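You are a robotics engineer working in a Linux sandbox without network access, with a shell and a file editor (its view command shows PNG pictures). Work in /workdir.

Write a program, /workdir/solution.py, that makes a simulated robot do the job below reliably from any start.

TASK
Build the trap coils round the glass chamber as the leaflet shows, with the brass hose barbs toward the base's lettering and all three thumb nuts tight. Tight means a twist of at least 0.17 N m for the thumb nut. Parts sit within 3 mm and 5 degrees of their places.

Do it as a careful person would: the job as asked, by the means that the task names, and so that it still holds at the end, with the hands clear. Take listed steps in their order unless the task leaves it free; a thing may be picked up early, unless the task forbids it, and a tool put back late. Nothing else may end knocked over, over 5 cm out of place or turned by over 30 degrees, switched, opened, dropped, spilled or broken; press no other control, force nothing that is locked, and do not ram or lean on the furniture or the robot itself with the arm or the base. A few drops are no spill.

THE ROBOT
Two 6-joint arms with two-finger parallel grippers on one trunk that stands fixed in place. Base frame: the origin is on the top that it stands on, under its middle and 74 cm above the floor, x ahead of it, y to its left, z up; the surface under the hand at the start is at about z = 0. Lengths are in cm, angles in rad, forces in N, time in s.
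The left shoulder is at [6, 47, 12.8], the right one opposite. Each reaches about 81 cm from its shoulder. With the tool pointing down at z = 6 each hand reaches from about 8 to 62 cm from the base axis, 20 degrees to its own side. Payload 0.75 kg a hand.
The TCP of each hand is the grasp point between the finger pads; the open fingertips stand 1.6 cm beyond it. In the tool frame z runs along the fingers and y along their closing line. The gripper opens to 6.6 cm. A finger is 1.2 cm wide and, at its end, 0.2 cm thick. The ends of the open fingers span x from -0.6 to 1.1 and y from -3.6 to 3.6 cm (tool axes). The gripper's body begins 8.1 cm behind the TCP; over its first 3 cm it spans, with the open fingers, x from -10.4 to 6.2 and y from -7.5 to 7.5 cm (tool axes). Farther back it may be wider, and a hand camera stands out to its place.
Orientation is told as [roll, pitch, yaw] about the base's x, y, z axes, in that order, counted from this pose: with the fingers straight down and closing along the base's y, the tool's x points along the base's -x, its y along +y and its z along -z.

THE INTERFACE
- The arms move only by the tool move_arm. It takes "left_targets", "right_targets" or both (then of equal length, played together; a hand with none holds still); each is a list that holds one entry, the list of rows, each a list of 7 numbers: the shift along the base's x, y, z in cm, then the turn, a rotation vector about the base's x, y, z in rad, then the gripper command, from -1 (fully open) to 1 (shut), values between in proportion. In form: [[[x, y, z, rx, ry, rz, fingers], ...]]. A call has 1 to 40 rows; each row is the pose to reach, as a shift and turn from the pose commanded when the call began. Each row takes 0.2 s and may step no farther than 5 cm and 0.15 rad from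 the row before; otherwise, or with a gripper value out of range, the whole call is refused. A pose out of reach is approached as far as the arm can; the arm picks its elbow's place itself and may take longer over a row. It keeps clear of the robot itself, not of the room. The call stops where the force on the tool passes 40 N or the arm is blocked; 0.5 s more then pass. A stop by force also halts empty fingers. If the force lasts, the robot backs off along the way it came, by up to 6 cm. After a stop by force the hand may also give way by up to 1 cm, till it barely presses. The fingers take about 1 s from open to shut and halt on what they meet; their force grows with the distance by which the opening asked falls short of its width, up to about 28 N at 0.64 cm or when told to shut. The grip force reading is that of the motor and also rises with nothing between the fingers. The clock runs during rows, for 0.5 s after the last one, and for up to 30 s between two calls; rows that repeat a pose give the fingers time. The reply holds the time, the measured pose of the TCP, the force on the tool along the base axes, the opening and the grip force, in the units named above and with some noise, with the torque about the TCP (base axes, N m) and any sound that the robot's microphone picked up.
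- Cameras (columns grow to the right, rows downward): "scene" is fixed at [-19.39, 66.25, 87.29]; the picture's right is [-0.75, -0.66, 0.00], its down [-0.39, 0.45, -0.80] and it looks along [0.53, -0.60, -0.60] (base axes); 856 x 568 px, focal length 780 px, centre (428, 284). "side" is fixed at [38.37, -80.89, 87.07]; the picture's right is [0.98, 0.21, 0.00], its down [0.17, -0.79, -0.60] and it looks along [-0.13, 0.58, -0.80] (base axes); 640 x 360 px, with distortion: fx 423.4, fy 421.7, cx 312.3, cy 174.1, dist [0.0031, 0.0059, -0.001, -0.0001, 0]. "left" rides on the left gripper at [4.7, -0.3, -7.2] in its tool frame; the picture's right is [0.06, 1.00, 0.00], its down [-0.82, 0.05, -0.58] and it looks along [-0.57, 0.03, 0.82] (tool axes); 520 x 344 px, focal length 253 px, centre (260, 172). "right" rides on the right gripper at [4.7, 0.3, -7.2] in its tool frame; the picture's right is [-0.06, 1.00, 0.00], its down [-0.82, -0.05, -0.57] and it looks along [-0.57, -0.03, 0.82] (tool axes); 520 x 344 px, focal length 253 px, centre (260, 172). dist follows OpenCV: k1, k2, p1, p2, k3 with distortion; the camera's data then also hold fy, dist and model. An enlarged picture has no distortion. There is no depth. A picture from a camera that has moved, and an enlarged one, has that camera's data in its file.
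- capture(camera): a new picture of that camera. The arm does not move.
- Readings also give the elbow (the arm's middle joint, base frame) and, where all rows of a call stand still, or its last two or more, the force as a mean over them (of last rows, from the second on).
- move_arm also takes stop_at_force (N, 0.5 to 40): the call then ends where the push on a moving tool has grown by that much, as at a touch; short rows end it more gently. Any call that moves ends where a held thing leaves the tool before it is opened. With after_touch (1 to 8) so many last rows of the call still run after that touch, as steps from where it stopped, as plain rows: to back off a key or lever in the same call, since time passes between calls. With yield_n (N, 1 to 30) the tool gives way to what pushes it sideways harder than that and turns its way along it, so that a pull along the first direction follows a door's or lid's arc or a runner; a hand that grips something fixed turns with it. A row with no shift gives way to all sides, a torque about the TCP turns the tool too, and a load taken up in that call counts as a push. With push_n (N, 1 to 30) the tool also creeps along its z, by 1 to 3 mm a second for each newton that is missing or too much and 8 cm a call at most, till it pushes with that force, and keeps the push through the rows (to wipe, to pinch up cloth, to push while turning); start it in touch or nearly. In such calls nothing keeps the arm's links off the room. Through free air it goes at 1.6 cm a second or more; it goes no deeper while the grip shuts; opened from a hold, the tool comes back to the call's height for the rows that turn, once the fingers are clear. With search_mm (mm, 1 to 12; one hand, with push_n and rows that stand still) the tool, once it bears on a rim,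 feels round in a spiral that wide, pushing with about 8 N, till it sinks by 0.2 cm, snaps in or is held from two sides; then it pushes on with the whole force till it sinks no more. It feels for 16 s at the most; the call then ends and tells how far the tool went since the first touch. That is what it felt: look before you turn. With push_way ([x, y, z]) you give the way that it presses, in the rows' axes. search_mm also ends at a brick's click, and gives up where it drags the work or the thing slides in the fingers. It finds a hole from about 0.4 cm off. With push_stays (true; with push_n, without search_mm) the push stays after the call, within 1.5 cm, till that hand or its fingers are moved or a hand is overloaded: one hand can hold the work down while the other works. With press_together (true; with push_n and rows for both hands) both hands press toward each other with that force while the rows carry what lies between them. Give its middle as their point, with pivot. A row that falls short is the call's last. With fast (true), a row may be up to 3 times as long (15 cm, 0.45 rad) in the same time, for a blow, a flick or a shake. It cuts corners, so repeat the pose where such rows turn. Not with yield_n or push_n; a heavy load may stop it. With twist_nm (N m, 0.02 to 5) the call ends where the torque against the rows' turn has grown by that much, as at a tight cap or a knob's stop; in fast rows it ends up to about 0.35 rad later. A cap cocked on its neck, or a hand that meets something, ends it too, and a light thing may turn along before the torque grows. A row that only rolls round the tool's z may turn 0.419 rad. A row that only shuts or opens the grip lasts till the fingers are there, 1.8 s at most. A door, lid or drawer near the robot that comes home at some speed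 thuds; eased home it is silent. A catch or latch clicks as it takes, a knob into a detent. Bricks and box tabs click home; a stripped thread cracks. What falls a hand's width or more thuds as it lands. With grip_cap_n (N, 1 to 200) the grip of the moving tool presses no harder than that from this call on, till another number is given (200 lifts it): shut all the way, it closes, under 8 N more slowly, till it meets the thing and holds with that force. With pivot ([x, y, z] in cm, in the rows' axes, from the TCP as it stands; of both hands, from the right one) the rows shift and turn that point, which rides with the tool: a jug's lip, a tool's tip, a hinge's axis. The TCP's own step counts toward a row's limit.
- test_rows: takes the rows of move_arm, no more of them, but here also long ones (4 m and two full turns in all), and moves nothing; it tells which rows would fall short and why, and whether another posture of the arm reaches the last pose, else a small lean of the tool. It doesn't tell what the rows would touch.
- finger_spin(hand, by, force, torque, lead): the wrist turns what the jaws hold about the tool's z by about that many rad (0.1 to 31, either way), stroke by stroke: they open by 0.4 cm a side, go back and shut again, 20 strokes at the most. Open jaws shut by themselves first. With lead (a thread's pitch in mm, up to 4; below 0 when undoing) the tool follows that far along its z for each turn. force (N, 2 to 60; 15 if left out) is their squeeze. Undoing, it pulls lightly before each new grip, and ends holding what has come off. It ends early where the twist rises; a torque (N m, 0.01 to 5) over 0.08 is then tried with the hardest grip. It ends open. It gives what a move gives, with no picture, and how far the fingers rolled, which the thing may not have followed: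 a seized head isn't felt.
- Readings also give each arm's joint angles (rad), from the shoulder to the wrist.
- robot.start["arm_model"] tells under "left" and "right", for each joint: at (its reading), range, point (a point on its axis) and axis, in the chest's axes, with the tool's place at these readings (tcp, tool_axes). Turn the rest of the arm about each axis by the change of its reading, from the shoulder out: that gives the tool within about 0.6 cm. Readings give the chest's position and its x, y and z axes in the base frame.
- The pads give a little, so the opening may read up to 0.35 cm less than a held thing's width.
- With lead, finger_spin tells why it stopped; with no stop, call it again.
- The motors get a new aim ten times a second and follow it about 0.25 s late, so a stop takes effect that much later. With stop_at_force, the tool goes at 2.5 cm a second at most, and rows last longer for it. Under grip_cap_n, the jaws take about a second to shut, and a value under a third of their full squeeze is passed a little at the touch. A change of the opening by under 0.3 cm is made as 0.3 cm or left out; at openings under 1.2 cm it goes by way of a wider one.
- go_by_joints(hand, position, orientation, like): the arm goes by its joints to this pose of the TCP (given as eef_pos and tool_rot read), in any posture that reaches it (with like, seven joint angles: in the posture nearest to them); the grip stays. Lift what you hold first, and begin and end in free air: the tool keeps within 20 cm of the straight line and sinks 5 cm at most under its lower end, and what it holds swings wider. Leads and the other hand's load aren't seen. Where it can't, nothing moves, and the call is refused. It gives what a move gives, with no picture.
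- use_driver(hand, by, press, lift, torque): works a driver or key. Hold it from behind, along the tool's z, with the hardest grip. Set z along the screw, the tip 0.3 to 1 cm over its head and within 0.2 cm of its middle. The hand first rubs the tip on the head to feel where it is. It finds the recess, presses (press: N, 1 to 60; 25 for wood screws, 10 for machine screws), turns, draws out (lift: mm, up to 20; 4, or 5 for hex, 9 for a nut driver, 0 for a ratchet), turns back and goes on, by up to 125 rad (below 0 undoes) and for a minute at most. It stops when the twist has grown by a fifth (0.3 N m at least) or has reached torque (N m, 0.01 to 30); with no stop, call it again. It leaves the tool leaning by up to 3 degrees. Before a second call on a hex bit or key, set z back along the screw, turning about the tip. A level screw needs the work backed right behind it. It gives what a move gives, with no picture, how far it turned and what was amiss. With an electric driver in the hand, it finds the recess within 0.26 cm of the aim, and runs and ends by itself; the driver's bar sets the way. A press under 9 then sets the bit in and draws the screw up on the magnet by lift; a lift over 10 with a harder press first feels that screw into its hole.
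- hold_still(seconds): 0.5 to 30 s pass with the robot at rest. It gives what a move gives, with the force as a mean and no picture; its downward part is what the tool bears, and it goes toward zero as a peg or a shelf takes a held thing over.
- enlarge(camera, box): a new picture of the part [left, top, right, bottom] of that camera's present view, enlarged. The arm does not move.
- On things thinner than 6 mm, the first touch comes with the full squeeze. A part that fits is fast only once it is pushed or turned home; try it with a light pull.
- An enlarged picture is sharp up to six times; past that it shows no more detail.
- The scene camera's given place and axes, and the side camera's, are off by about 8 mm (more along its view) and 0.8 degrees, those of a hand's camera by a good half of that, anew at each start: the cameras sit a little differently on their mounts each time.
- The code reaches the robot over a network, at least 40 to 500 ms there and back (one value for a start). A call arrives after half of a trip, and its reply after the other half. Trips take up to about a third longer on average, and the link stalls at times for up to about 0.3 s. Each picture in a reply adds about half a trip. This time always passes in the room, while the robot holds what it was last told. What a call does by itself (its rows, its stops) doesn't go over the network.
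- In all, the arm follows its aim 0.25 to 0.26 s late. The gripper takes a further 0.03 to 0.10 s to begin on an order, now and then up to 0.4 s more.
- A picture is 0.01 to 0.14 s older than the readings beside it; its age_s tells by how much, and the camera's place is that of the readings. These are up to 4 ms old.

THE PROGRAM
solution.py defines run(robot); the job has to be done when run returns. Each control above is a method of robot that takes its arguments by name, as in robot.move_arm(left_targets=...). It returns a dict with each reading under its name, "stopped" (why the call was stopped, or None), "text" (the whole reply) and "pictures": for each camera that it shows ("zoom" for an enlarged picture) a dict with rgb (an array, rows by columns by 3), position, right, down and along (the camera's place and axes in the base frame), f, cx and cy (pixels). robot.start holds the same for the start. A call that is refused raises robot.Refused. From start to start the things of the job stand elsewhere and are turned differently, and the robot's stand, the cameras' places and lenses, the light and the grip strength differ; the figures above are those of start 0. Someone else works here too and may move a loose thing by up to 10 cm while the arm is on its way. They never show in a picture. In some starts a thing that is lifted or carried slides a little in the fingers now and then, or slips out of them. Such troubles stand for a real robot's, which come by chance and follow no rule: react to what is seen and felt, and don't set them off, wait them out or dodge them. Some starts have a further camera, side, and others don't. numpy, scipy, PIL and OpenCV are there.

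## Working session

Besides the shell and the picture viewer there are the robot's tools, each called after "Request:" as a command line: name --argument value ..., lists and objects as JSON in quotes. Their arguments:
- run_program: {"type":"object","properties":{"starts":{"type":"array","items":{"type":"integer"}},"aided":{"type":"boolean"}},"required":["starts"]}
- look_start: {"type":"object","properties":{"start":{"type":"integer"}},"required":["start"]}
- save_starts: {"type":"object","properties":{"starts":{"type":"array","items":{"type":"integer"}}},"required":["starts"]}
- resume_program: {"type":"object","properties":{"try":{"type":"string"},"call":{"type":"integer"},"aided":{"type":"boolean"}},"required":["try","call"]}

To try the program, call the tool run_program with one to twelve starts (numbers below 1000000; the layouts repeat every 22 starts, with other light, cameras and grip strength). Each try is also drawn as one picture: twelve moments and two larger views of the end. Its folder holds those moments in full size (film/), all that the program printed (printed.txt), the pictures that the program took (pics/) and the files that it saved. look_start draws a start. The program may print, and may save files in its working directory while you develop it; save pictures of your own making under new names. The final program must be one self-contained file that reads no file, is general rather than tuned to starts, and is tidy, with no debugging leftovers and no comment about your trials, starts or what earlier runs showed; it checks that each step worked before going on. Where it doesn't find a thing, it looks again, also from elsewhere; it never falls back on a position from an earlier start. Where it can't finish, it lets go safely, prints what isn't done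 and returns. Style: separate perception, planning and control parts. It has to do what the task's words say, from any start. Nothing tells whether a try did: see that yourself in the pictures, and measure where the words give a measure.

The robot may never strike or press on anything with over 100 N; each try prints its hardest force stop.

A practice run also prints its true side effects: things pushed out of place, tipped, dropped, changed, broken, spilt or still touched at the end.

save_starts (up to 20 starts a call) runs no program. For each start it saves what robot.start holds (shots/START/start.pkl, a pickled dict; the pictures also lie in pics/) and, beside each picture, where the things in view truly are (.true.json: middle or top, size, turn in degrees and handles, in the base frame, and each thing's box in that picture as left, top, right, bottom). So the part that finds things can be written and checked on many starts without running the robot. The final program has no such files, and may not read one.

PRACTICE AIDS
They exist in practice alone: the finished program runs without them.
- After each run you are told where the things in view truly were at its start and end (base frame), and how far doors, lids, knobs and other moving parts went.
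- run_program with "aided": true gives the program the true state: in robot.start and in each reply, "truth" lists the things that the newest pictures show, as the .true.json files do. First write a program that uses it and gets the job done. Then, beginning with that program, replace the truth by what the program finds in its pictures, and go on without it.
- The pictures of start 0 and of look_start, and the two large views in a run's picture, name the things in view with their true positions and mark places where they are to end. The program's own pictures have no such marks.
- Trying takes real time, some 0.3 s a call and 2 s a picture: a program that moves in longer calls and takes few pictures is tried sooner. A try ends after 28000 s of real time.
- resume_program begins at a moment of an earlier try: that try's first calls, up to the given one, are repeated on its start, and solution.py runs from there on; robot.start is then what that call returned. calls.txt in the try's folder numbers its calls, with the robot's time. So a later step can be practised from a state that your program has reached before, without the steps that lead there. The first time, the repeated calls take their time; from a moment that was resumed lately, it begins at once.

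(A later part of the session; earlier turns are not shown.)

Request:
run_program --starts '[0,1]'

```text
start 0: the program ran to its end; ended at 2097 s after 1283 calls; force stops 0; side effects: none; picture: runs/019_start0/film.png
truly, at the start (base frame, cm): cooling plate middle [16.7, -11.2, 0.5], turned 150.0 degrees; magnet coil middle [38.4, -2.9, 0.9], turned 172.0 degrees; cooling plate middle [16.4, -30.9, 0.5], turned -80.0 degrees; magnet coil middle [45.2, -34.7, 0.9], turned -90.0 degrees; glass trap chamber middle [30.7, -27.0, 3.5], turned -97.0 degrees; spacer middle [41.4, 5.7, 1.8], turned 166.0 degrees; spacer middle [49.5, 6.9, 1.8], turned -164.0 degrees; spacer middle [49.6, -16.7, 1.8], turned 144.0 degrees; thumb nut middle [49.7, -48.7, 0.7], turned 9.0 degrees; thumb nut middle [36.6, -38.2, 0.7], turned 102.0 degrees; thumb nut middle [55.6, -47.1, 0.7], turned 87.0 degrees; heater sleeve middle [35.8, 47.8, 2.9], turned -90.0 degrees; narrow shield tube middle [45.8, 50.3, 4.5], turned -90.0 degrees; wide shield lid middle [28.8, 57.3, 0.8], turned -90.0 degrees; vapour cell middle [27.3, 22.8, 2.5], turned -90.0 degrees; copper solenoid middle [36.8, 21.8, 3.8], turned -90.0 degrees
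truly, at the end (base frame, cm): cooling plate middle [34.8, -18.7, 1.5], turned -90.0 degrees; magnet coil middle [34.3, -19.6, 2.9], turned 150.0 degrees; cooling plate middle [34.9, -18.7, 9.7], turned -90.0 degrees; magnet coil middle [35.8, -18.8, 8.3], turned -90.0 degrees; glass trap chamber middle [34.8, -18.8, 4.5], turned -83.0 degrees; spacer middle [40.1, -18.7, 5.6], turned 172.0 degrees; spacer middle [32.2, -23.2, 5.6], turned -97.0 degrees; spacer middle [32.2, -14.3, 5.6], turned 23.0 degrees; thumb nut middle [32.2, -14.2, 10.8], turned -37.0 degrees; thumb nut middle [40.0, -18.7, 10.8], turned -59.0 degrees; thumb nut middle [32.2, -23.2, 10.8], turned 43.0 degrees; heater sleeve middle [35.8, 47.8, 2.9], turned -90.0 degrees; narrow shield tube middle [45.8, 50.3, 4.5], turned -90.0 degrees; swab tube middle [31.3, -66.0, 4.9], turned -90.0 degrees; wide shield lid middle [28.8, 57.3, 0.8], turned -90.0 degrees; lens brush middle [23.8, -66.0, 5.2], turned -90.0 degrees
spacer 3: the left hand's camera does not make out the base
upper coil: stopped in row 9 (right hand): the held thing left the tool; the commanded pose is now the measured one
thumb nut 3: the thumb nut is no longer where it was
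thumb nut 1: twist 0.15 N m
thumb nut 2: twist 0.22 N m
thumb nut 3: twist 0.10 N m
Not done: tighten thumb nut 1; tighten thumb nut 3

start 1: the program ran to its end; ended at 1328 s after 762 calls; force stops 0; side effects: none; picture: runs/019_start1/film.png
truly, at the start (base frame, cm): cooling plate middle [16.6, 1.2, 0.5], turned 29.0 degrees; magnet coil middle [33.4, 0.2, 0.9], turned 177.0 degrees; cooling plate middle [35.4, -44.2, 0.5], turned 1.0 degrees; magnet coil middle [43.4, -29.6, 0.9], turned 65.0 degrees; glass trap chamber middle [19.2, -46.4, 3.5], turned 54.0 degrees; spacer middle [30.0, -29.1, 1.8], turned 125.0 degrees; spacer middle [49.8, -14.6, 1.8], turned 139.0 degrees; spacer middle [42.0, -4.4, 1.8], turned -35.0 degrees; thumb nut middle [7.9, -25.6, 0.7], turned 117.0 degrees; thumb nut middle [50.8, -46.9, 0.7], turned -110.0 degrees; thumb nut middle [22.7, -24.8, 0.7], turned 133.0 degrees; heater sleeve middle [35.8, 47.8, 2.9], turned -90.0 degrees; narrow shield tube middle [45.8, 50.3, 4.5], turned -90.0 degrees; wide shield lid middle [28.8, 57.3, 0.8], turned -90.0 degrees; swab tube middle [31.3, -66.0, 4.9], turned -90.0 degrees; dropper bottle middle [38.3, -66.0, 4.5], turned -90.0 degrees
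truly, at the end (base frame, cm): cooling plate middle [34.8, -18.8, 1.5], turned -90.0 degrees; magnet coil middle [34.3, -19.6, 2.9], turned 150.0 degrees; cooling plate middle [34.8, -18.8, 9.7], turned -90.0 degrees; magnet coil middle [34.3, -19.6, 8.3], turned 150.0 degrees; glass trap chamber middle [34.8, -18.7, 4.5], turned 69.0 degrees; spacer middle [40.0, -18.8, 5.6], turned -113.0 degrees; spacer middle [32.2, -23.2, 5.6], turned 19.0 degrees; spacer middle [32.1, -14.2, 5.6], turned -52.0 degrees; thumb nut middle [40.0, -18.7, 10.8], turned 66.0 degrees; thumb nut middle [32.2, -23.2, 10.8], turned 90.0 degrees; thumb nut middle [32.2, -14.2, 10.8], turned 89.0 degrees; heater sleeve middle [35.8, 47.8, 2.9], turned -90.0 degrees; narrow shield tube middle [45.8, 50.3, 4.5], turned -90.0 degrees; wide shield lid middle [28.8, 57.3, 0.8], turned -90.0 degrees; swab tube middle [31.3, -66.0, 4.9], turned -90.0 degrees; lens brush middle [23.8, -66.0, 5.2], turned -90.0 degrees
thumb nut 2: the thumb nut does not sit in the fingers as it should
thumb nut 3: there is no thumb nut on the rod
thumb nut 3: there is no thumb nut on the rod
thumb nut 3: there is no thumb nut on the rod
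Stopping: thumb nut 3 could not be turned home
Not done: place the thumb nut 3; tighten thumb nut 1; tighten thumb nut 2; tighten thumb nut 3
```

```bash
cd /workdir; cut -c1-190 runs/019_start1/out.txt | head -170
```

```text
[0] LOOK_ROUND right
[61]   sight 0.89 590 [-0.99  4.46 -0.96] [-2.08  3.76 -1.3 ] tip [-1.16  3.96 -1.34]
[70]   sight 0.92 608 [ 1.22 -1.1   0.42] [0.4  0.16 0.11] tip [ 0.18 -0.09  0.11]
[70] MAP coo0.89[  1. -26.] spa0.89[15.  4.] thu0.83[ 16. -28.] coo0.81[-18.  20.] coi0.80[  9. -11.] coi0.80[-1. 20.] thu0.79[-27.  -7.] spa0.78[ 7. 14.] thu0.78[-12.  -6.] spa0.73[ -5. -10
[81]   sight 0.91 600 [ 0.04  0.1  -0.09] [-0.09 -0.09  0.02] tip [-0.07 -0.09  0.02]
[90]   sight 0.90 597 [-0.1  -0.01 -0.13] [ 0.02 -0.03  0.  ] tip [ 0.02 -0.01  0.  ]
[97]   sight 0.95 573 [ 0.05  0.06 -0.02] [-0.01 -0.   -0.01] tip [ 0.01 -0.01 -0.01]
[105]   sight 0.93 585 [0.01 0.   0.06] [-0.    0.01 -0.  ] tip [-0.    0.01 -0.  ]
[110]   sight 0.94 542 [ 0.06 -0.04 -0.01] [-0.03 -0.01 -0.01] tip [-0.04 -0.02 -0.01]
[117]   sight 0.94 566 [0.03 0.01 0.01] [-0.02 -0.    0.02] tip [-0.02 -0.01  0.02]
[121]   sight 0.96 544 [ 0.03  0.01 -0.03] [-0.    0.    0.01] tip [-0.   -0.    0.01]
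[121] MAP spa0.96[ 7. 14.] spa0.94[15.  4.] thu0.91[-27.  -7.] thu0.90[-12.  -6.] coo0.90[  1. -26.] spa0.89[ -5. -10.] coi0.88[-1. 20.] thu0.87[ 16. -28.] coi0.84[  9. -11.] coo0.82[-18.  2
[121] TAKE right cooling plate [-18.21  19.92] cost 1.60 lean -12 part in tool [0.35 3.15 2.05] q [ 72.  52.  58.  12.  70. -93.] end [0.   0.   1.75]
[134]   locate 0.94 311 [-18.28  19.91   0.04] moved [-0.07 -0.  ] -0.1 d1
[138]   locate 0.92 289 [-18.27  19.91   0.06] moved [0.01 0.  ] -0.0 d2
[149]   held 0.88 249 [ 0.65 -0.39  1.98] [-0.02 -0.2   0.08] at [-18.06  19.72   3.22] tilt 1.2 w 1.81 d3
[149] ENTER right
[156]   held 0.88 248 [-0.3   0.08 -0.1 ] [0.01 0.01 0.01] at [ 0.08  0.01 13.47] tilt 0.2 w 1.81 d4
[156]   sight 0.94 34 [-0.    0.    0.01] [-0.01  0.03 -0.01] tip [-0.01  0.03 -0.01]
[163]   push miss [-0.01  0.19  0.17] [-0.03 -0.03 -0.04] F [1.3, 1.0, -0.1]
[163]   held 0.81 248 [ 0.05 -0.04 -0.02] [-0.01  0.   -0.01] at [ 0.04  0.02 11.09] tilt 0.2 w 1.81 d5
[166]   slide miss [-0.04 -0.03  0.12] [-0.02 -0.08 -0.07] F [1.1, 1.9, -1.1]
[168]   slide miss [-0.02 -0.02  0.19] [ 0.05 -0.03 -0.03] F [0.4, 0.2, -1.0]
[171]   slide miss [ 0.02  0.1  -0.13] [-0.01 -0.05  0.03] F [1.3, 0.1, -1.7]
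[174]   slide miss [-0.09  0.02  0.06] [-0.02 -0.12 -0.05] F [1.2, 1.1, -0.5]
[178]   stacked 0.84 238 [-0.01 -0.02  0.01] z 1.01 tilt 0.3 d6
[178] TAKE right coil [-1.38 19.92] cost 0.66 lean -12 part in tool [0.41 3.15 2.35] q [ 55.  53.  55.   5.  61. -24.] end [0.   0.   2.15]
[184]   locate 0.86 305 [-1.46 19.98 -0.05] moved [-0.07  0.06] 0.0 d7
[189]   locate 0.79 258 [-1.45 19.98  0.01] moved [0.   0.01] 0.1 d8
[201]   held 0.77 170 [0.23 0.54 0.71] [0.14 0.13 0.02] at [-1.52 19.72  2.75] tilt 0.5 w 1.82 d9
[201] ENTER right
[206]   held 0.73 173 [ 0.35 -0.29 -0.2 ] [ 0.   -0.01 -0.  ] at [ 0.02 -0.09 13.04] tilt 0.6 w 1.82 d10
[206]   sight 0.97 32 [-0.01  0.    0.  ] [0.   0.02 0.  ] tip [0.   0.02 0.  ]
[215]   push miss [ 1.31 -1.14  0.12] [0.04 0.01 0.02] F [-2.2, -0.8, -3.2]
[215]   held 0.75 172 [0.04 0.14 0.04] [-0.  0. -0.] at [-0.07 -0.04 11.02] tilt 1.6 w 1.82 d11
[218]   slide miss [ 0.23 -0.15 -0.  ] [ 0.05 -0.07  0.14] F [2.4, 2.9, -2.8]
[220]   slide miss [-0.01 -0.16  0.05] [-0.01 -0.02  0.07] F [1.4, 1.5, -3.3]
[223]   slide miss [ 0.02 -0.14  0.23] [0.06 0.01 0.05] F [-1.1, -1.3, -2.9]
[225]   slide miss [ 0.08 -0.17  0.26] [ 0.08 -0.01  0.06] F [-0.7, -0.6, -4.2]
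[229]   stacked 0.83 259 [-0.06  0.01 -0.01] z 1.99 tilt 0.3 d12
[229] TAKE right glass chamber [-15.57 -27.7 ] cost 1.31 lean 10 part in tool [-0.83  0.    6.86] q [ -1. -15. 137.   3.  68.  13.] end [0.   0.   1.05]
[235]   locate 0.70 211 [-15.51 -27.68   0.05] moved [0.06 0.02] 0.0 d13
[238]   locate 0.86 207 [-15.54 -27.67   0.04] moved [-0.02  0.01] -0.0 d14
[248]   held 0.85 164 [-0.67 -0.56 -0.  ] [ 0.03 -0.07  0.11] at [-15.54 -27.65   4.14] tilt 0.9 w 1.92 d15
[248] ENTER right
[254]   held 0.79 166 [0.15 0.61 0.  ] [-0.08  0.02  0.02] at [-0.03  0.15  5.17] tilt 0.5 w 1.92 d16
[254]   sight 0.76 180 [-0.03 -0.02 -0.02] [-0.03 -0.   -0.  ] tip [-0.03  0.   -0.  ]
[261]   push miss [-0.66  0.49  0.15] [-0.05 -0.02 -0.11] F [-0.4, -0.6, 0.1]
[261]   held 0.86 166 [ 0.04 -0.68  0.  ] [ 0.1   0.   -0.03] at [0.15 0.05 1.23] tilt 1.4 w 1.92 d17
[266]   stacked 0.84 207 [0.1  0.04 0.04] z 1.04 tilt 1.0 d18
[266] TAKE right spacer [ -4.85 -10.37] cost 0.20 lean 0 part in tool [0.2 0.  3.4] q [ 36.  14. 116.  -0.  50. 111.] end [5.2  0.   3.85]
[272]   locate 0.98 178 [ -4.85 -10.34   0.07] moved [0.   0.03] 0.0 d19
[275]   locate 0.97 178 [ -4.87 -10.35   0.06] moved [-0.02 -0.  ] 0.0 d20
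[284]   held 0.88 82 [ 0.08  0.44 -0.  ] [ 0.02 -0.01 -0.  ] at [ -4.86 -10.4    3.96] tilt 0.4 w 1.22 d21
[284] ENTER right
[292]   held 0.94 84 [-0.55 -0.04 -0.  ] [-0.01 -0.02  0.03] at [ 5.14 -0.04 13.38] tilt 0.6 w 1.22 d22
[292]   sight 0.77 144 [-0.   -0.01  0.01] [-0.01 -0.02 -0.  ] tip [-0.01 -0.02 -0.  ]
[296]   push miss [-0.3   0.66 -0.06] [-0.01 -0.02 -0.1 ] F [2.5, 1.4, 1.7]
[296]   held 0.93 84 [ 0.01 -0.11 -0.  ] [ 0.   -0.01  0.  ] at [ 5.22 -0.02 11.14] tilt 0.8 w 1.22 d23
[300]   slide miss [-0.07 -0.12 -0.  ] [-0.01 -0.02  0.03] F [0.4, 0.2, 0.3]
[302]   slide miss [-0.04 -0.03  0.07] [ 0.   -0.02  0.01] F [1.4, 1.0, -0.2]
[304]   slide miss [0.02 0.1  0.07] [-0.04 -0.02 -0.03] F [0.8, 0.0, 0.8]
[309]   stacked 0.93 164 [ 0.   -0.05  0.09] z 3.89 tilt 0.2 d24
[309] TAKE right spacer [ 7.22 14.34] cost 0.28 lean 0 part in tool [0.2 0.  3.4] q [ 50.  61.  37.  -0.  82. -11.] end [-2.6   4.5   3.85]
[315]   locate 0.99 178 [ 7.17 14.33  0.05] moved [-0.04 -0.01] -0.0 d25
[322]   locate 0.99 178 [ 7.15 14.33  0.04] moved [-0.02  0.01] -0.0 d26
[333]   held 0.95 76 [-0.46  0.31 -0.  ] [ 0.11 -0.03 -0.03] at [ 7.22 14.27  3.38] tilt 1.0 w 1.27 d27
[333] ENTER right
[337]   held 0.96 76 [-0.06  0.05 -0.  ] [ 0. -0.  0.] at [-2.71  4.45 13.16] tilt 0.4 w 1.27 d28
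[337]   sight 0.75 146 [-0.03  0.02  0.01] [-0.02  0.01 -0.02] tip [-0.01  0.02 -0.02]
[344]   push miss [-0.65  0.53  0.04] [-0.1  -0.09 -0.19] F [2.7, 3.9, 0.8]
[344]   held 0.94 80 [ 0.27 -0.11  0.  ] [-0.01  0.    0.01] at [-2.52  4.6  11.21] tilt 0.9 w 1.27 d29
[347]   slide miss [-0.07  0.31 -0.03] [-0.    0.02 -0.15] F [-1.9, -3.0, -1.5]
[350]   slide miss [-0.11  0.13  0.04] [ 0.01 -0.   -0.16] F [-1.9, -0.3, -1.2]
[353]   slide miss [-0.01  0.22  0.05] [ 0.01  0.   -0.18] F [-1.2, -2.7, -1.7]
[354]   slide miss [0.03 0.18 0.05] [-0.02 -0.05 -0.13] F [-0.6, -1.8, -1.0]
[358]   stacked 0.92 164 [-0.09 -0.03  0.1 ] z 3.90 tilt 0.1 d30
[358] TAKE right spacer [15.    4.18] cost 2.51 lean 24 part in tool [-0.83  0.    3.31] q [  43.   44.   72.  -22.   48. -125.] end [-2.6  -4.5   3.85]
[367]   locate 0.59 136 [14.99  4.2   0.03] moved [-0.01  0.02] 0.0 d31
[371]   locate 0.57 140 [14.99  4.21  0.04] moved [0. 0.] -0.0 d32
[381]   held 0.57 88 [-0.21  0.01 -0.  ] [-0.05 -0.08  0.05] at [15.12  4.25  3.7 ] tilt 0.2 w 1.27 d33
[381] ENTER right
[389]   held 0.68 88 [-2.26 -0.09 -0.  ] [ 0.01 -0.13  0.05] at [-2.46 -4.52 13.43] tilt 2.2 w 1.27 d34
[389]   sight 0.66 68 [ 0.    0.   -0.01] [ 0.  0. -0.] tip [ 0.01  0.   -0.  ]
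[394]   push miss [-0.66  0.61 -0.11] [-0.04 -0.    0.03] F [-1.8, -1.7, -0.4]
[394]   held 0.98 142 [ 1.29  1.31 -0.  ] [-0.08  0.08  0.03] at [-2.64 -4.55 11.04] tilt 1.2 w 1.27 d35
[397]   slide miss [ 0.1  -0.03 -0.13] [-0.06  0.   -0.02] F [0.5, -0.9, 0.4]
[399]   slide miss [ 0.11 -0.03 -0.05] [-0.03  0.01 -0.05] F [-2.2, -1.5, -0.2]
[402]   slide miss [ 0.21 -0.2   0.06] [-0.    0.01 -0.07] F [-0.6, -0.1, 1.7]
[406]   stacked 0.94 150 [-0.01  0.03  0.11] z 3.91 tilt 0.9 d36
[406] TAKE right coil [  9.46 -11.3 ] cost 0.06 lean 0 part in tool [0.25 3.15 2.3 ] q [23. 29. 96. -0. 55. 77.] end [0.   0.   7.55]
[415]   locate 0.83 315 [  9.46 -11.29  -0.04] moved [0.   0.01] -0.2 d37
[418]   locate 0.77 283 [  9.47 -11.29   0.  ] moved [ 0.01 -0.01] 0.0 d38
[430]   held 0.77 240 [-0.1   1.36 -0.22] [0.04 0.02 0.01] at [  9.25 -11.45   3.47] tilt 1.2 w 1.96 d39
[430] ENTER right
[437]   held 0.81 243 [-0.16 -1.    0.16] [0.02 0.01 0.04] at [-0.15  0.03 13.4 ] tilt 1.0 w 1.96 d40
[437]   sight 0.98 37 [ 0.    0.   -0.01] [-0.02 -0.01 -0.01] tip [-0.01 -0.01 -0.01]
[445]   push miss [-0.34  0.74 -0.01] [-0.02 -0.01 -0.06] F [2.0, 1.0, -2.9]
[445]   held 0.78 242 [ 0.09 -0.06 -0.04] [ 0. -0.  0.] at [ 0.04  0.03 11.13] tilt 0.8 w 1.96 d41
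[448]   slide miss [-0.04 -0.07 -0.07] [ 0.09 -0.03  0.13] F [-0.5, 0.2, -3.5]
[450]   slide miss [-0.06 -0.01 -0.16] [ 0.03 -0.    0.06] F [-0.8, 0.2, -2.8]
[454]   stacked 0.79 269 [-0.02 -0.02 -0.  ] z 7.40 tilt 0.4 d42
[454] TAKE right cooling plate [  0.58 -25.52] cost 0.15 lean 0 part in tool [0.25 3.15 2.  ] q [   8.   20.  111.   -0.   49. -113.] end [0.   0.   9.25]
[461]   locate 0.93 338 [  0.56 -25.52   0.03] moved [-0.02 -0.01] -0.1 d43
[466]   locate 0.91 308 [  0.54 -25.53   0.02] moved [-0.02 -0.  ] -0.0 d44
[476]   held 0.91 255 [ 0.27 -0.18  0.55] [ 0.07 -0.07  0.06] at [  0.61 -25.54   4.02] tilt 0.2 w 1.92 d45
[476] ENTER right
[482]   held 0.94 255 [-0.08 -0.01 -0.01] [-0.  0.  0.] at [-0.04 -0.06 13.18] tilt 0.3 w 1.92 d46
[482]   sight 0.96 29 [ 0.  0. -0.] [-0.01  0.   -0.01] tip [-0.01  0.   -0.01]
[487]   push miss [-0.35  0.48  0.01] [ 0.02 -0.06 -0.04] F [1.8, 0.9, -1.7]
[487]   held 0.95 256 [-0.    0.03 -0.  ] [-0.    0.   -0.01] at [-0.03  0.04 11.1 ] tilt 0.5 w 1.92 d47
[490]   slide miss [-0.06  0.15 -0.  ] [ 0.05  0.02 -0.07] F [-3.1, -2.2, -3.4]
[494]   stacked 0.86 277 [-0.05 -0.02  0.01] z 9.21 tilt 0.2 d48
[494] TAKE right thumb nut [-26.93  -6.9 ] cost 0.13 lean 0 part in tool [0.2 0.  1.9] q [ 84.   2. 134.  -0.  44.  -6.] end [ 5.2  0.  10.7]
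[501]   locate 0.72 189 [-26.97  -6.87  -0.04] moved [-0.04  0.04] -0.0 d49
[504]   locate 0.61 189 [-26.96  -6.88   0.03] moved [ 0.01 -0.01] 0.0 d50
[512]   held 0.69 131 [ 2.19  0.14 -0.  ] [ 0.01 -0.03  0.03] at [-26.98  -6.83   4.05] tilt 2.3 w 2.38 d51
[512] ENTER right
[519]   held 0.68 131 [-0.84 -0.36  0.  ] [-0.01  0.02  0.05] at [ 5.12 -0.12 13.22] tilt 0.8 w 2.38 d52
[519]   sight 0.67 56 [-0.    0.02  0.  ] [ 0.    0.01 -0.01] tip [ 0.01  0.02 -0.01]
[530]   settle True 8 [0.04 0.13 0.2 ] [-0.05 -0.04  0.01]
[532]   push miss [-0.37  0.62 -0.04] [-0.04 -0.02 -0.08] F [2.2, 2.6, 1.0]
[532]   held 0.72 131 [-0.82 -1.13 -0.  ] [ 0.02 -0.03  0.03] at [ 5.29 -0.01 11.18] tilt 2.0 w 2.38 d53
[534]   slide miss [-0.18  0.23  0.08] [ 0.04 -0.   -0.12] F [-2.7, -1.9, -2.8]
[538]   stacked 0.70 188 [-0.01  0.01  0.59] z 10.79 tilt 0.3 d54
[538] RUN_DOWN right
[548]   stacked 0.65 189 [-0.02 -0.01  0.04] z 10.74 tilt 0.8 d55
[566]   stacked 0.55 188 [-0.03 -0.03 -0.07] z 10.67 tilt 1.5 d56
[585]   stacked 0.63 189 [-0.03  0.02 -0.06] z 10.61 tilt 0.9 d57
[601]   stacked 0.52 189 [-0.03 -0.06 -0.14] z 10.47 tilt 1.5 d58
[609]   settle True 6 [ 0.11 -0.    0.07] [0.05 0.06 0.05]
[623]   stacked 0.52 188 [-0.03 -0.03 -0.08] z 10.39 tilt 1.0 d59
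[640]   stacked 0.65 189 [-0.02  0.   -0.01] z 10.38 tilt 0.6 d60
[654]   stacked 0.54 189 [-0.02  0.01 -0.14] z 10.24 tilt 2.2 d61
[664]   STOP stopped in row 16 (right hand): the torque grew by the amount asked; the commanded pose is [ 4.98  1.18 12.26] [0.4, -0.2, -0.2]
[666] TIGHTEN right
[675]   travel short [-0.74  0.41 -0.35] [ 0.05 -0.32 -0.83] clock: 675.1 left_eef_pos: [30.05, 46.94, 32.46] left_tool_rot: [-0.001, 0.018, -0.007] left_contact_force: [-0.3, 0.5, -0.7] lef
[677]   stacked 0.62 189 [-0.    0.05 -0.02] z 10.18 tilt 0.8 d62
[690]   stacked 0.66 179 [-0.02 -0.01  0.03] z 10.23 tilt 1.5 d63
[701]   twists [0.05 0.07 0.07 0.07 0.05 0.25 0.32 0.34 0.42] w 2.34 grip 33.3
[705] TAKE right thumb nut [-12.09  -6.1 ] cost 0.15 lean 0 part in tool [0.2 0.  1.9] q [ 53.  13. 121.  -0.  46. -38.] end [-2.6  4.5 10.7]
[711]   locate 0.56 189 [-12.09  -6.05  -0.03] moved [0.   0.05] -0.0 d64
[714]   locate 0.58 189 [-12.12  -6.05  -0.05] moved [-0.03 -0.  ] 0.0 d65
[723]   held 0.56 131 [ 0.8  -1.37 -0.  ] [ 0.1   0.03 -0.03] at [-11.98  -5.9    4.01] tilt 1.5 w 2.34 d66
[723] ENTER right
[728]   held 0.44 130 [ 0.63  1.65 -0.  ] [-0.03  0.    0.02] at [-2.8   4.39 13.19] tilt 2.0 w 2.34 d67
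[728] PRINT thumb nut 2: the thumb nut does not sit in the fingers as it should
[728] BACK_OFF left
[728] BACK_OFF right
[731] SET_DOWN right
[736]   held 0.60 130 [ 2.07  0.88 -0.  ] [-0.02  0.02  0.01] at [-27.96  -0.02   1.94] tilt 2.3 w 2.34 d68
[740]   push miss [ 0.16  0.18 -0.32] [ 0.08  0.08 -0.12] F [-1.1, -1.8, 4.5]
[744]   locate 0.55 189 [-28.07  -0.11  -0.03] moved [ 0.01 -0.03] 0.0 d69
[757]   stacked 0.24 168 [ 0.1   0.13 -0.58] z 9.62 tilt 1.3 d70
[757] LOOK_ROUND right
[817] MAP thu0.92[-28.  -0.] thu0.88[ 16. -28.]
[817] TAKE right thumb nut [-28.05  -0.14] cost 0.13 lean 0 part in tool [0.2 0.  1.9] q [ 87.  13. 121.  -0.  46.  -3.] end [-2.6  4.5 10.7]
[832]   locate 0.61 189 [-28.06  -0.11  -0.02] moved [-0.01  0.03] 0.0 d71
[835]   locate 0.64 189 [-28.08  -0.14  -0.01] moved [-0.02 -0.02] -0.0 d72
[846]   held 0.61 130 [ 0.53 -0.75 -0.  ] [ 0.07 -0.    0.02] at [-28.09  -0.03   4.04] tilt 0.9 w 2.34 d73
[846] ENTER right
[851]   held 0.53 127 [-1.14  0.29  0.  ] [ 0.01 -0.01 -0.01] at [-2.49  4.38 13.33] tilt 1.3 w 2.34 d74
[851]   sight 0.62 38 [-0.03 -0.    0.01] [ 0. -0.  0.] tip [0. 0. 0.]
[857]   push miss [ 1.1  -0.59 -0.13] [-0.04 -0.01  0.03] F [-0.2, -0.6, -1.3]
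[857]   held 0.53 127 [0.45 0.49 0.  ] [-0.03  0.01  0.07] at [-2.59  4.49 11.07] tilt 1.7 w 2.34 d75
[859]   slide miss [ 0.05 -0.09 -0.07] [-0.01 -0.08 -0.11] F [2.2, 2.9, 2.9]
[863]   stacked 0.51 188 [0.02 0.04 0.53] z 10.73 tilt 0.6 d76
[863] RUN_DOWN right
[873]   stacked 0.59 188 [-0.06 -0.01  0.03] z 10.73 tilt 1.2 d77
[890]   stacked 0.73 189 [-0.02 -0.01 -0.02] z 10.71 tilt 0.7 d78
```

```bash
cd /workdir; ls; wc -l src/* dev/*; cat solution.py; ls runs | tail -5
```

```text
dev
mont.py
pics
runs
shots
solution.py
src
start0
     68 src/a2_arm.py
    120 src/a_geometry.py
    110 src/b2_shapes.py
    262 src/b_edges.py
     60 src/c_calib.py
    216 src/d_table.py
    306 src/e_plan.py
    250 src/f_hand.py
    283 src/g_worker.py
    172 src/h_task.py
      0 dev/__pycache__
     38 dev/basic.py
     11 dev/det.py
     35 dev/geo.py
     29 dev/kin.py
      4 dev/lib.py
     17 dev/pl.py
     19 dev/plotlog.py
     23 dev/sv.py
     76 dev/trace.py
    121 dev/x.py
   2220 total
exec(open('/workdir/dev/geo.py').read())
exec(open('/workdir/dev/trace.py').read())
018_start15
018_start19
018_start2
019_start0
019_start1wc: dev/__pycache__: Is a directory
```

```bash
cd /workdir; cat src/a_geometry.py src/a2_arm.py src/f_hand.py
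```

```text
"""Builds the trap coil stack: cooling plate, coil, glass chamber, three spacers, coil,
cooling plate and three thumb nuts.

The file has five parts: geometry, perception, planning, control and the task itself.
Lengths are in cm and angles in rad. Poses are 4 x 4 matrices.
"""
import copy
import itertools

import cv2
import numpy as np
from scipy.ndimage import distance_transform_edt, gaussian_filter1d, map_coordinates
from scipy.spatial import ConvexHull
from scipy.spatial.transform import Rotation

# ======================================================================================
# GEOMETRY
# ======================================================================================
DEG = np.pi / 180
UP = np.array([0.0, 0.0, 1.0])
DOWNWARD = np.diag([-1.0, 1.0, -1.0])       # the tool's axes at roll = pitch = yaw = 0


def unit(v):
    v = np.asarray(v, float)
    return v / np.maximum(np.linalg.norm(v, axis=-1, keepdims=True), 1e-12)


def wrap(angle, period=2 * np.pi):
    return (angle + period / 2) % period - period / 2


def rot_x(a):
    c, s = np.cos(a), np.sin(a)
    return np.array([[1, 0, 0], [0, c, -s], [0, s, c]], float)


def rot_y(a):
    c, s = np.cos(a), np.sin(a)
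    return np.array([[c, 0, s], [0, 1, 0], [-s, 0, c]], float)


def rot_z(a):
    c, s = np.cos(a), np.sin(a)
    return np.array([[c, -s, 0], [s, c, 0], [0, 0, 1]], float)


def exp_rot(w):
    return cv2.Rodrigues(np.asarray(w, float).reshape(3, 1))[0]


def log_rot(R):
    return Rotation.from_matrix(R).as_rotvec()


def rot_between(a, b):
    """The smallest rotation that takes direction a to direction b."""
    a, b = unit(a), unit(b)
    axis = np.cross(a, b)
    return exp_rot(unit(axis) * np.arctan2(np.linalg.norm(axis), a @ b))


def pose(R=None, p=(0, 0, 0)):
    T = np.eye(4)
    if R is not None:
        T[:3, :3] = R
    T[:3, 3] = p
    return T


def upright(x, y, z=0.0, yaw=0.0):
    return pose(rot_z(yaw), (x, y, z))


def inverse(T):
    return pose(T[:3, :3].T, -T[:3, :3].T @ T[:3, 3])


def apply(T, points):
    return np.asarray(points, float) @ T[:3, :3].T + T[:3, 3]


def shifted(T, shift):
    return pose(T[:3, :3], T[:3, 3] + shift)


def at_height(T, height):
    return shifted(T, (height - T[2, 3]) * UP)


def nudged(T, step):
    """T moved by step = (turn, shift), both in its own axes."""
    return T @ pose(exp_rot(step[:3]), step[3:])


def difference(T, other):
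    """The step with which nudged() takes T to other."""
    D = inverse(T) @ other
    return np.r_[log_rot(D[:3, :3]), D[:3, 3]]


def between(T, other, count):
    """So many poses along the straight way from T to other, the last of them other itself."""
    turn = log_rot(other[:3, :3] @ T[:3, :3].T)
    return [pose(exp_rot(turn * share) @ T[:3, :3], T[:3, 3] + share * (other[:3, 3] - T[:3, 3]))
            for share in np.arange(1, count + 1) / count]


def yaw_of(T):
    return np.arctan2(T[1, 0] - T[0, 1], T[0, 0] + T[1, 1])


def tilt_of(T):
    return np.arccos(np.clip(T[2, 2], -1, 1))


def heading(angle):
    return np.array([np.cos(angle), np.sin(angle), 0.0])


class Arm:
    """Kinematics of one arm: waist, shoulder, elbow, forearm roll, wrist pitch and wrist roll.

    The shoulder's angle counts from the vertical and the elbow's from the straight arm.
    """

    def __init__(self, start, side):
        model = start["arm_model"][side]
        chest = np.array(start["chest position"], float)
        points, tcp = np.array(model["point"], float) + chest, np.array(model["tcp"], float) + chest
        self.side, self.shoulder, self.stand = side, points[1], np.eye(4)
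        self.upper = np.linalg.norm(points[3] - points[1])
        self.fore = np.linalg.norm(points[5] - points[3])
        self.hand = np.linalg.norm(tcp - points[5])
        motors = [0, 1, 3, 4, 5, 6]
        at_start = self.joints(self.read_pose(start), strict=False)
        zero = (at_start - np.array(model["at"])[motors]) * [0, 1, 1, 0, 1, 0]
        self.low, self.high = (np.array(model["range"], float)[motors] + zero[:, None]).T

    def standing(self, stand):
        """The same arm, told in a frame in which the robot's base frame has the pose stand."""
        arm = copy.copy(self)
        arm.stand = stand
        return arm

    def read_pose(self, reply):
        turn = Rotation.from_euler("xyz", reply[self.side + "_tool_rot"]).as_matrix()
        return pose(turn @ DOWNWARD, reply[self.side + "_eef_pos"])

    def chain(self, q):
        """The elbow, the wrist and the tool's pose."""
        waist = rot_z(q[0])
        elbow = self.shoulder + waist @ rot_y(q[1])[:, 2] * self.upper
        R = waist @ rot_y(q[1] + q[2])
        wrist = elbow + R[:, 2] * self.fore
        R = R @ rot_z(q[3]) @ rot_y(q[4]) @ rot_z(q[5])
        return apply(self.stand, elbow), apply(self.stand, wrist), self.stand @ pose(R, wrist + R[:, 2] * self.hand)

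    def tool(self, q):
        return self.chain(q)[2]

    def joints(self, T, strict=True, margin=0.08):
        """Joint angles for a tool pose; if strict, None where it is not well within reach."""
        T = inverse(self.stand) @ T
        wrist = T[:3, 3] - self.hand * T[:3, 2] - self.shoulder
        cos = (wrist @ wrist - self.upper ** 2 - self.fore ** 2) / (2 * self.upper * self.fore)
        elbow = np.arccos(np.clip(cos, -1, 1))
        waist = np.arctan2(wrist[1], wrist[0])
        shoulder = (np.arctan2(np.hypot(*wrist[:2]), wrist[2])
                    - np.arctan2(self.fore * np.sin(elbow), self.upper + self.fore * np.cos(elbow)))
        M = (rot_z(waist) @ rot_y(shoulder + elbow)).T @ T[:3, :3]
        q = np.array([waist, shoulder, elbow, np.arctan2(M[1, 2], M[0, 2]),
                      np.arccos(np.clip(M[2, 2], -1, 1)), np.arctan2(M[2, 1], -M[2, 0])])
        if strict and (min(elbow, q[4]) < 0.22 + margin or abs(q[3]) > 1.3
                       or np.any(q < self.low + margin) or np.any(q > self.high - margin)):
            return None
        return q

    def slopes(self, q):
        """Turn and shift of the tool, in base axes, for a small turn of each joint."""
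        T, columns = self.tool(q), []
        for step in np.eye(6) * 1e-5:
            moved = self.tool(q + step)
            D = moved[:3, :3] @ T[:3, :3].T
            columns.append(np.r_[D[2, 1], D[0, 2], D[1, 0], moved[:3, 3] - T[:3, 3]] / 1e-5)
        return np.array(columns).T


# ======================================================================================
# CONTROL
# ======================================================================================
class Trouble(Exception):
    """Something did not go as it should; the step may be tried again."""


class Stopped(Trouble):
    """A move ended early: on a force, on a twist, or because the held part was lost."""


class Lag:
    """Learns, with a Kalman filter, by how much the soft joints trail their aim.

    The state holds the error of the commanded pose as the program reckons it (turn in tool axes,
    shift), each joint's friction, four terms for the arm's weight and a slow drift of each joint.
    """

    FRICTION = np.array([4.6, 10.5, 7.6, 3.1, 4.2, 3.8]) * 1e-3
    WEIGHT = np.array([-13.5, -11.8, -10.6, -2.9]) * 1e-3
    SCATTER = spread(0.001, 0.05)

    def __init__(self, arm):
        self.arm = arm
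        self.state = np.r_[np.zeros(6), self.FRICTION, self.WEIGHT, np.zeros(6)]
        self.covariance = np.diag(np.r_[np.zeros(6), 0.3 * self.FRICTION, 0.3 * self.WEIGHT, np.zeros(6)] ** 2)
        self.doubt_command(0.012, 0.4)

    def doubt_command(self, turn, shift):
        self.covariance[:6], self.covariance[:, :6] = 0, 0
        self.covariance[:6, :6] = spread(turn, shift)

    def doubt_load(self):
        self.covariance[16:, 16:] += np.diag(np.array([0, 3, 3, 1, 1, 0]) ** 2 * 1e-6)

    @staticmethod
    def terms(q, way):
        weight = np.zeros((6, 4))
        weight[[1, 1, 2, 4], range(4)] = np.sin([q[1], q[1] + q[2], q[1] + q[2], q[1] + q[2] + q[4]])
        return np.hstack([np.diag(way), weight, np.eye(6)])

    def lead(self, q, way=np.zeros(6)):
        """What to add to the aim so that joints that turn this way (+1, 0, -1) arrive at q."""
        return self.terms(q, way) @ self.state[6:]

    def learn(self, aim, before, after, way):
        """Takes in one move through free air; returns the correction of the commanded pose."""
        self.state[16:] *= 0.93
        self.covariance[16:] *= 0.93
        self.covariance[:, 16:] *= 0.93
        self.covariance[16:, 16:] += np.eye(6) * 0.0007 ** 2
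        by_pose = np.linalg.inv(self.arm.slopes(after))
        by_pose[:, :3] = by_pose[:, :3] @ self.arm.tool(after)[:3, :3]
        H = np.hstack([-by_pose, self.terms(after, way)])
        surprise = aim - after - H @ self.state
        telling = (np.abs(way) == 1) & (((after - before) * way > 7e-4) | (surprise * way > 0))
        if telling.any():
            noise = (by_pose @ self.SCATTER @ by_pose.T + np.eye(6) * 0.002 ** 2)[np.ix_(telling, telling)]
            H, surprise = H[telling], surprise[telling]
            weight = np.linalg.inv(H @ self.covariance @ H.T + noise)
            gain = self.covariance @ H.T @ weight / max(1.0, surprise @ weight @ surprise / 14)
            self.state = self.state + gain @ surprise
            self.covariance = self.covariance - gain @ H @ self.covariance
        correction, self.state[:6] = self.state[:6].copy(), 0
        return correction


class Hand:
    """Moves one arm in the kit's frame and works its gripper and its camera."""

    FULL_OPENING = 6.6

    def __init__(self, robot, side, stand):
        self.robot, self.side = robot, side
        self.nominal = Arm(robot.start, side)
        self.calibration = Calibration(self.nominal, robot.start, stand)
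        self.lag, self.fingers = Lag(self.nominal), -1.0
        self.resume(robot.start)

    # ---- readings
    def take(self, reply):
        self.reply = reply
        self.read = self.nominal.joints(self.nominal.read_pose(reply), strict=False)
        self.width = float(reply[self.side + "_gripper_width"])

    def resume(self, reply):
        """Takes a reply after which the commanded pose is known only roughly."""
        self.take(reply)
        self.command = self.nominal.tool(self.read + self.lag.lead(self.read))
        self.lag.doubt_command(0.012, 0.4)

    @property
    def arm(self):
        return self.nominal.standing(self.calibration.stand)

    @property
    def q(self):
        return self.read + self.calibration.offsets

    @property
    def tool(self):
        return self.arm.tool(self.q)

    def view(self, picture):
        self.read = self.calibration.read_joints(picture)
        view = View(picture)
        view.read, view.fingers = self.read, finger_shape(self.width)
        return self.place_view(view)

    def place_view(self, view):
        """Sets a view's camera, and the fingers before it, where the calibration now has them."""
        view.camera = self.calibration.camera(view.read)
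        view.blockers = [(view.fingers, self.arm.tool(view.read + self.calibration.offsets), 0.1)]
        return view

    def look(self):
        return self.view(self.robot.capture(camera=self.side)["pictures"][self.side])

    def look_closer(self, whole, points, most=5.0):
        """An enlarged view that just holds these points."""
        box = framing(whole, points, most)
        return self.view(self.robot.enlarge(camera=self.side, box=box)["pictures"]["zoom"])

    # ---- moves
    def send(self, poses, row_turn=0.14, **options):
        """Commands these poses of the tool (in the robot's frame), in as many calls as that takes."""
        poses = within_row_limits(self.command, poses, row_turn)
        for first in range(0, len(poses), 40):
            rows = [[float(v) for v in np.r_[T[:3, 3] - self.command[:3, 3],
                                             log_rot(T[:3, :3] @ self.command[:3, :3].T), self.fingers]]
                    for T in poses[first:first + 40]]
            self.take(self.robot.move_arm(**{self.side + "_targets": [rows]}, **options))
            self.command = poses[first + len(rows) - 1]
            if self.reply["stopped"]:
                self.command = self.nominal.tool(self.read)
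                self.lag.doubt_command(0.01, 0.4)
                raise Stopped(self.reply["stopped"])

    def drive(self, reads, ways, free):
        """Takes the joints through these readings against their friction, then lets them rest."""
        before = self.read
        aims = [read + self.lag.lead(read, way) for read, way in zip(reads, ways)]
        self.send([self.nominal.tool(aim) for aim in aims + [aims[-1], reads[-1] + self.lag.lead(reads[-1])]])
        if free:
            correction = self.lag.learn(aims[-1], before, self.read, ways[-1])
            self.command = shifted(self.command @ pose(exp_rot(correction[:3])), correction[3:])

    def follow(self, path, speed=14.0, free=True):
        """Runs along joint waypoints, easing in and out; speed is in cm/s."""
        path = np.array([self.q] + list(path))
        tools = [self.arm.tool(q) for q in path]
        steps = [difference(a, b) for a, b in zip(tools, tools[1:])]
        rows = np.cumsum([0] + [max(np.linalg.norm(s[3:]) / (0.2 * speed), np.linalg.norm(s[:3]) / 0.12, 1e-6)
                                for s in steps])
        ramp = [0.12, 0.3, 0.6] if rows[-1] > 2.1 else [0.3] if rows[-1] > 0.7 else []
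        marks = np.cumsum(ramp + [1.0] * max(int(np.ceil(rows[-1] - 2 * sum(ramp))), 1) + ramp[::-1])
        qs = np.array([np.interp(marks * rows[-1] / marks[-1], rows, column) for column in path.T]).T
        ways = [np.zeros(6)]
        for move in np.diff(np.vstack([self.q, qs]), axis=0):
            ways.append(np.clip(ways[-1] + move / 0.003, -1, 1))
        self.drive(qs - self.calibration.offsets, [np.trunc(way) for way in ways[1:]], free)

    def straight(self, T, speed=8.0, free=True):
        self.follow([self.arm.joints(step, strict=False) for step in between(self.tool, T, 8)], speed, free)

    def miss(self, T, focus, tolerance):
        """The tool's turn and the focus point's shift still to go to T, in units of the tolerance."""
        now = self.tool
        return np.r_[log_rot(T[:3, :3] @ now[:3, :3].T), apply(T, focus) - apply(now, focus)] / tolerance

    def nudge(self, T, focus, tolerance, free=True):
        """One small step toward T, made with as few joints as will do."""
        slopes = self.arm.slopes(self.q)
        slopes[3:] += np.cross(slopes[:3].T, self.tool[:3, :3] @ focus).T
        step = fewest_joints(slopes / tolerance[:, None], self.miss(T, focus, tolerance))
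        if np.abs(step).max() > 0.06:
            return self.straight(T, 4.0, free)
        count = int(np.ceil(np.abs(step).max() / 0.008))
        self.drive([self.read + step * (k + 1) / count for k in range(count)], [np.sign(step)] * count, free)

    def settle(self, T, focus, tolerance, tries=14):
        """Nudges the tool till it is at T; focus is the point that matters, in the tool's frame."""
        for attempt in range(tries + 1):
            miss = self.miss(T, focus, tolerance)
            if max(np.hypot(*miss[:2]), abs(miss[2]), np.hypot(*miss[3:5]), abs(miss[5])) < 1 + attempt / 20:
                return True
            if attempt < tries:
                self.nudge(T, focus, tolerance)
        return False

    def roll(self, angle, **options):
        """Turns the wrist alone; positive is clockwise as seen from behind the tool."""
        count = int(abs(angle) / 0.34) + 1
        turns = [self.command @ upright(0, 0, 0, angle * (k + 1) / count) for k in range(count)]
        self.send(turns + turns[-1:] * 2, row_turn=0.35, **options)

    @property
    def twist(self):
        """The torque against a clockwise roll, the wrist's own friction included."""
        return -float(np.array(self.reply[self.side + "_moment"]) @ self.nominal.tool(self.read)[:3, 2])

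    def open_to(self, width):
        self.fingers = float(np.clip(1 - 2 * width / self.FULL_OPENING, -1, 1))
        self.send([self.command] * 3)
        self.lag.doubt_load()

    def shut(self, force):
        self.fingers = 1.0
        self.send([self.command] * 6, grip_cap_n=force)
        self.lag.doubt_load()


def limits(tilt, yaw, aside, height):
    """A tolerance for settling: degrees of tilt and of yaw, cm sideways and in height."""
    return np.array([tilt * DEG, tilt * DEG, yaw * DEG, aside, aside, height])


def within_row_limits(start, poses, row_turn):
    rows = []
    for T in poses:
        step = difference(start, T)
        rows += between(start, T, int(max(np.linalg.norm(step[:3]) / row_turn, np.linalg.norm(step[3:]) / 4.5)) + 1)
        start = T
    return rows


def fewest_joints(slopes, error):
    """A joint step that removes the error, moving as few joints as it can: each adds scatter."""
    best, lowest = None, np.inf
    scatter = np.sum((slopes * 0.0012) ** 2, axis=0) + 0.03
    for chosen in itertools.product((False, True), repeat=6):
        chosen = np.array(chosen)
        if chosen.any():
            step = np.zeros(6)
            step[chosen] = np.linalg.lstsq(slopes[:, chosen], error, rcond=1e-3)[0]
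            cost = np.sum((slopes @ step - error) ** 2) + 0.4 * scatter[chosen].sum()
            if cost < lowest:
                best, lowest = step, cost
    return best


def framing(view, points, most):
    """A box of the view's own proportions round these points, enlarged by most at the most."""
    pixels = np.clip(view.project(points) + 0.5, 0, view.size)
    low, high = pixels.min(axis=0), pixels.max(axis=0)
    half = view.size / 2 * np.clip(np.max((high - low) / view.size), 1 / most, 1)
    middle = np.clip((low + high) / 2, half, view.size - half)
    return [float(v) for v in np.r_[middle - half, middle + half]]
```

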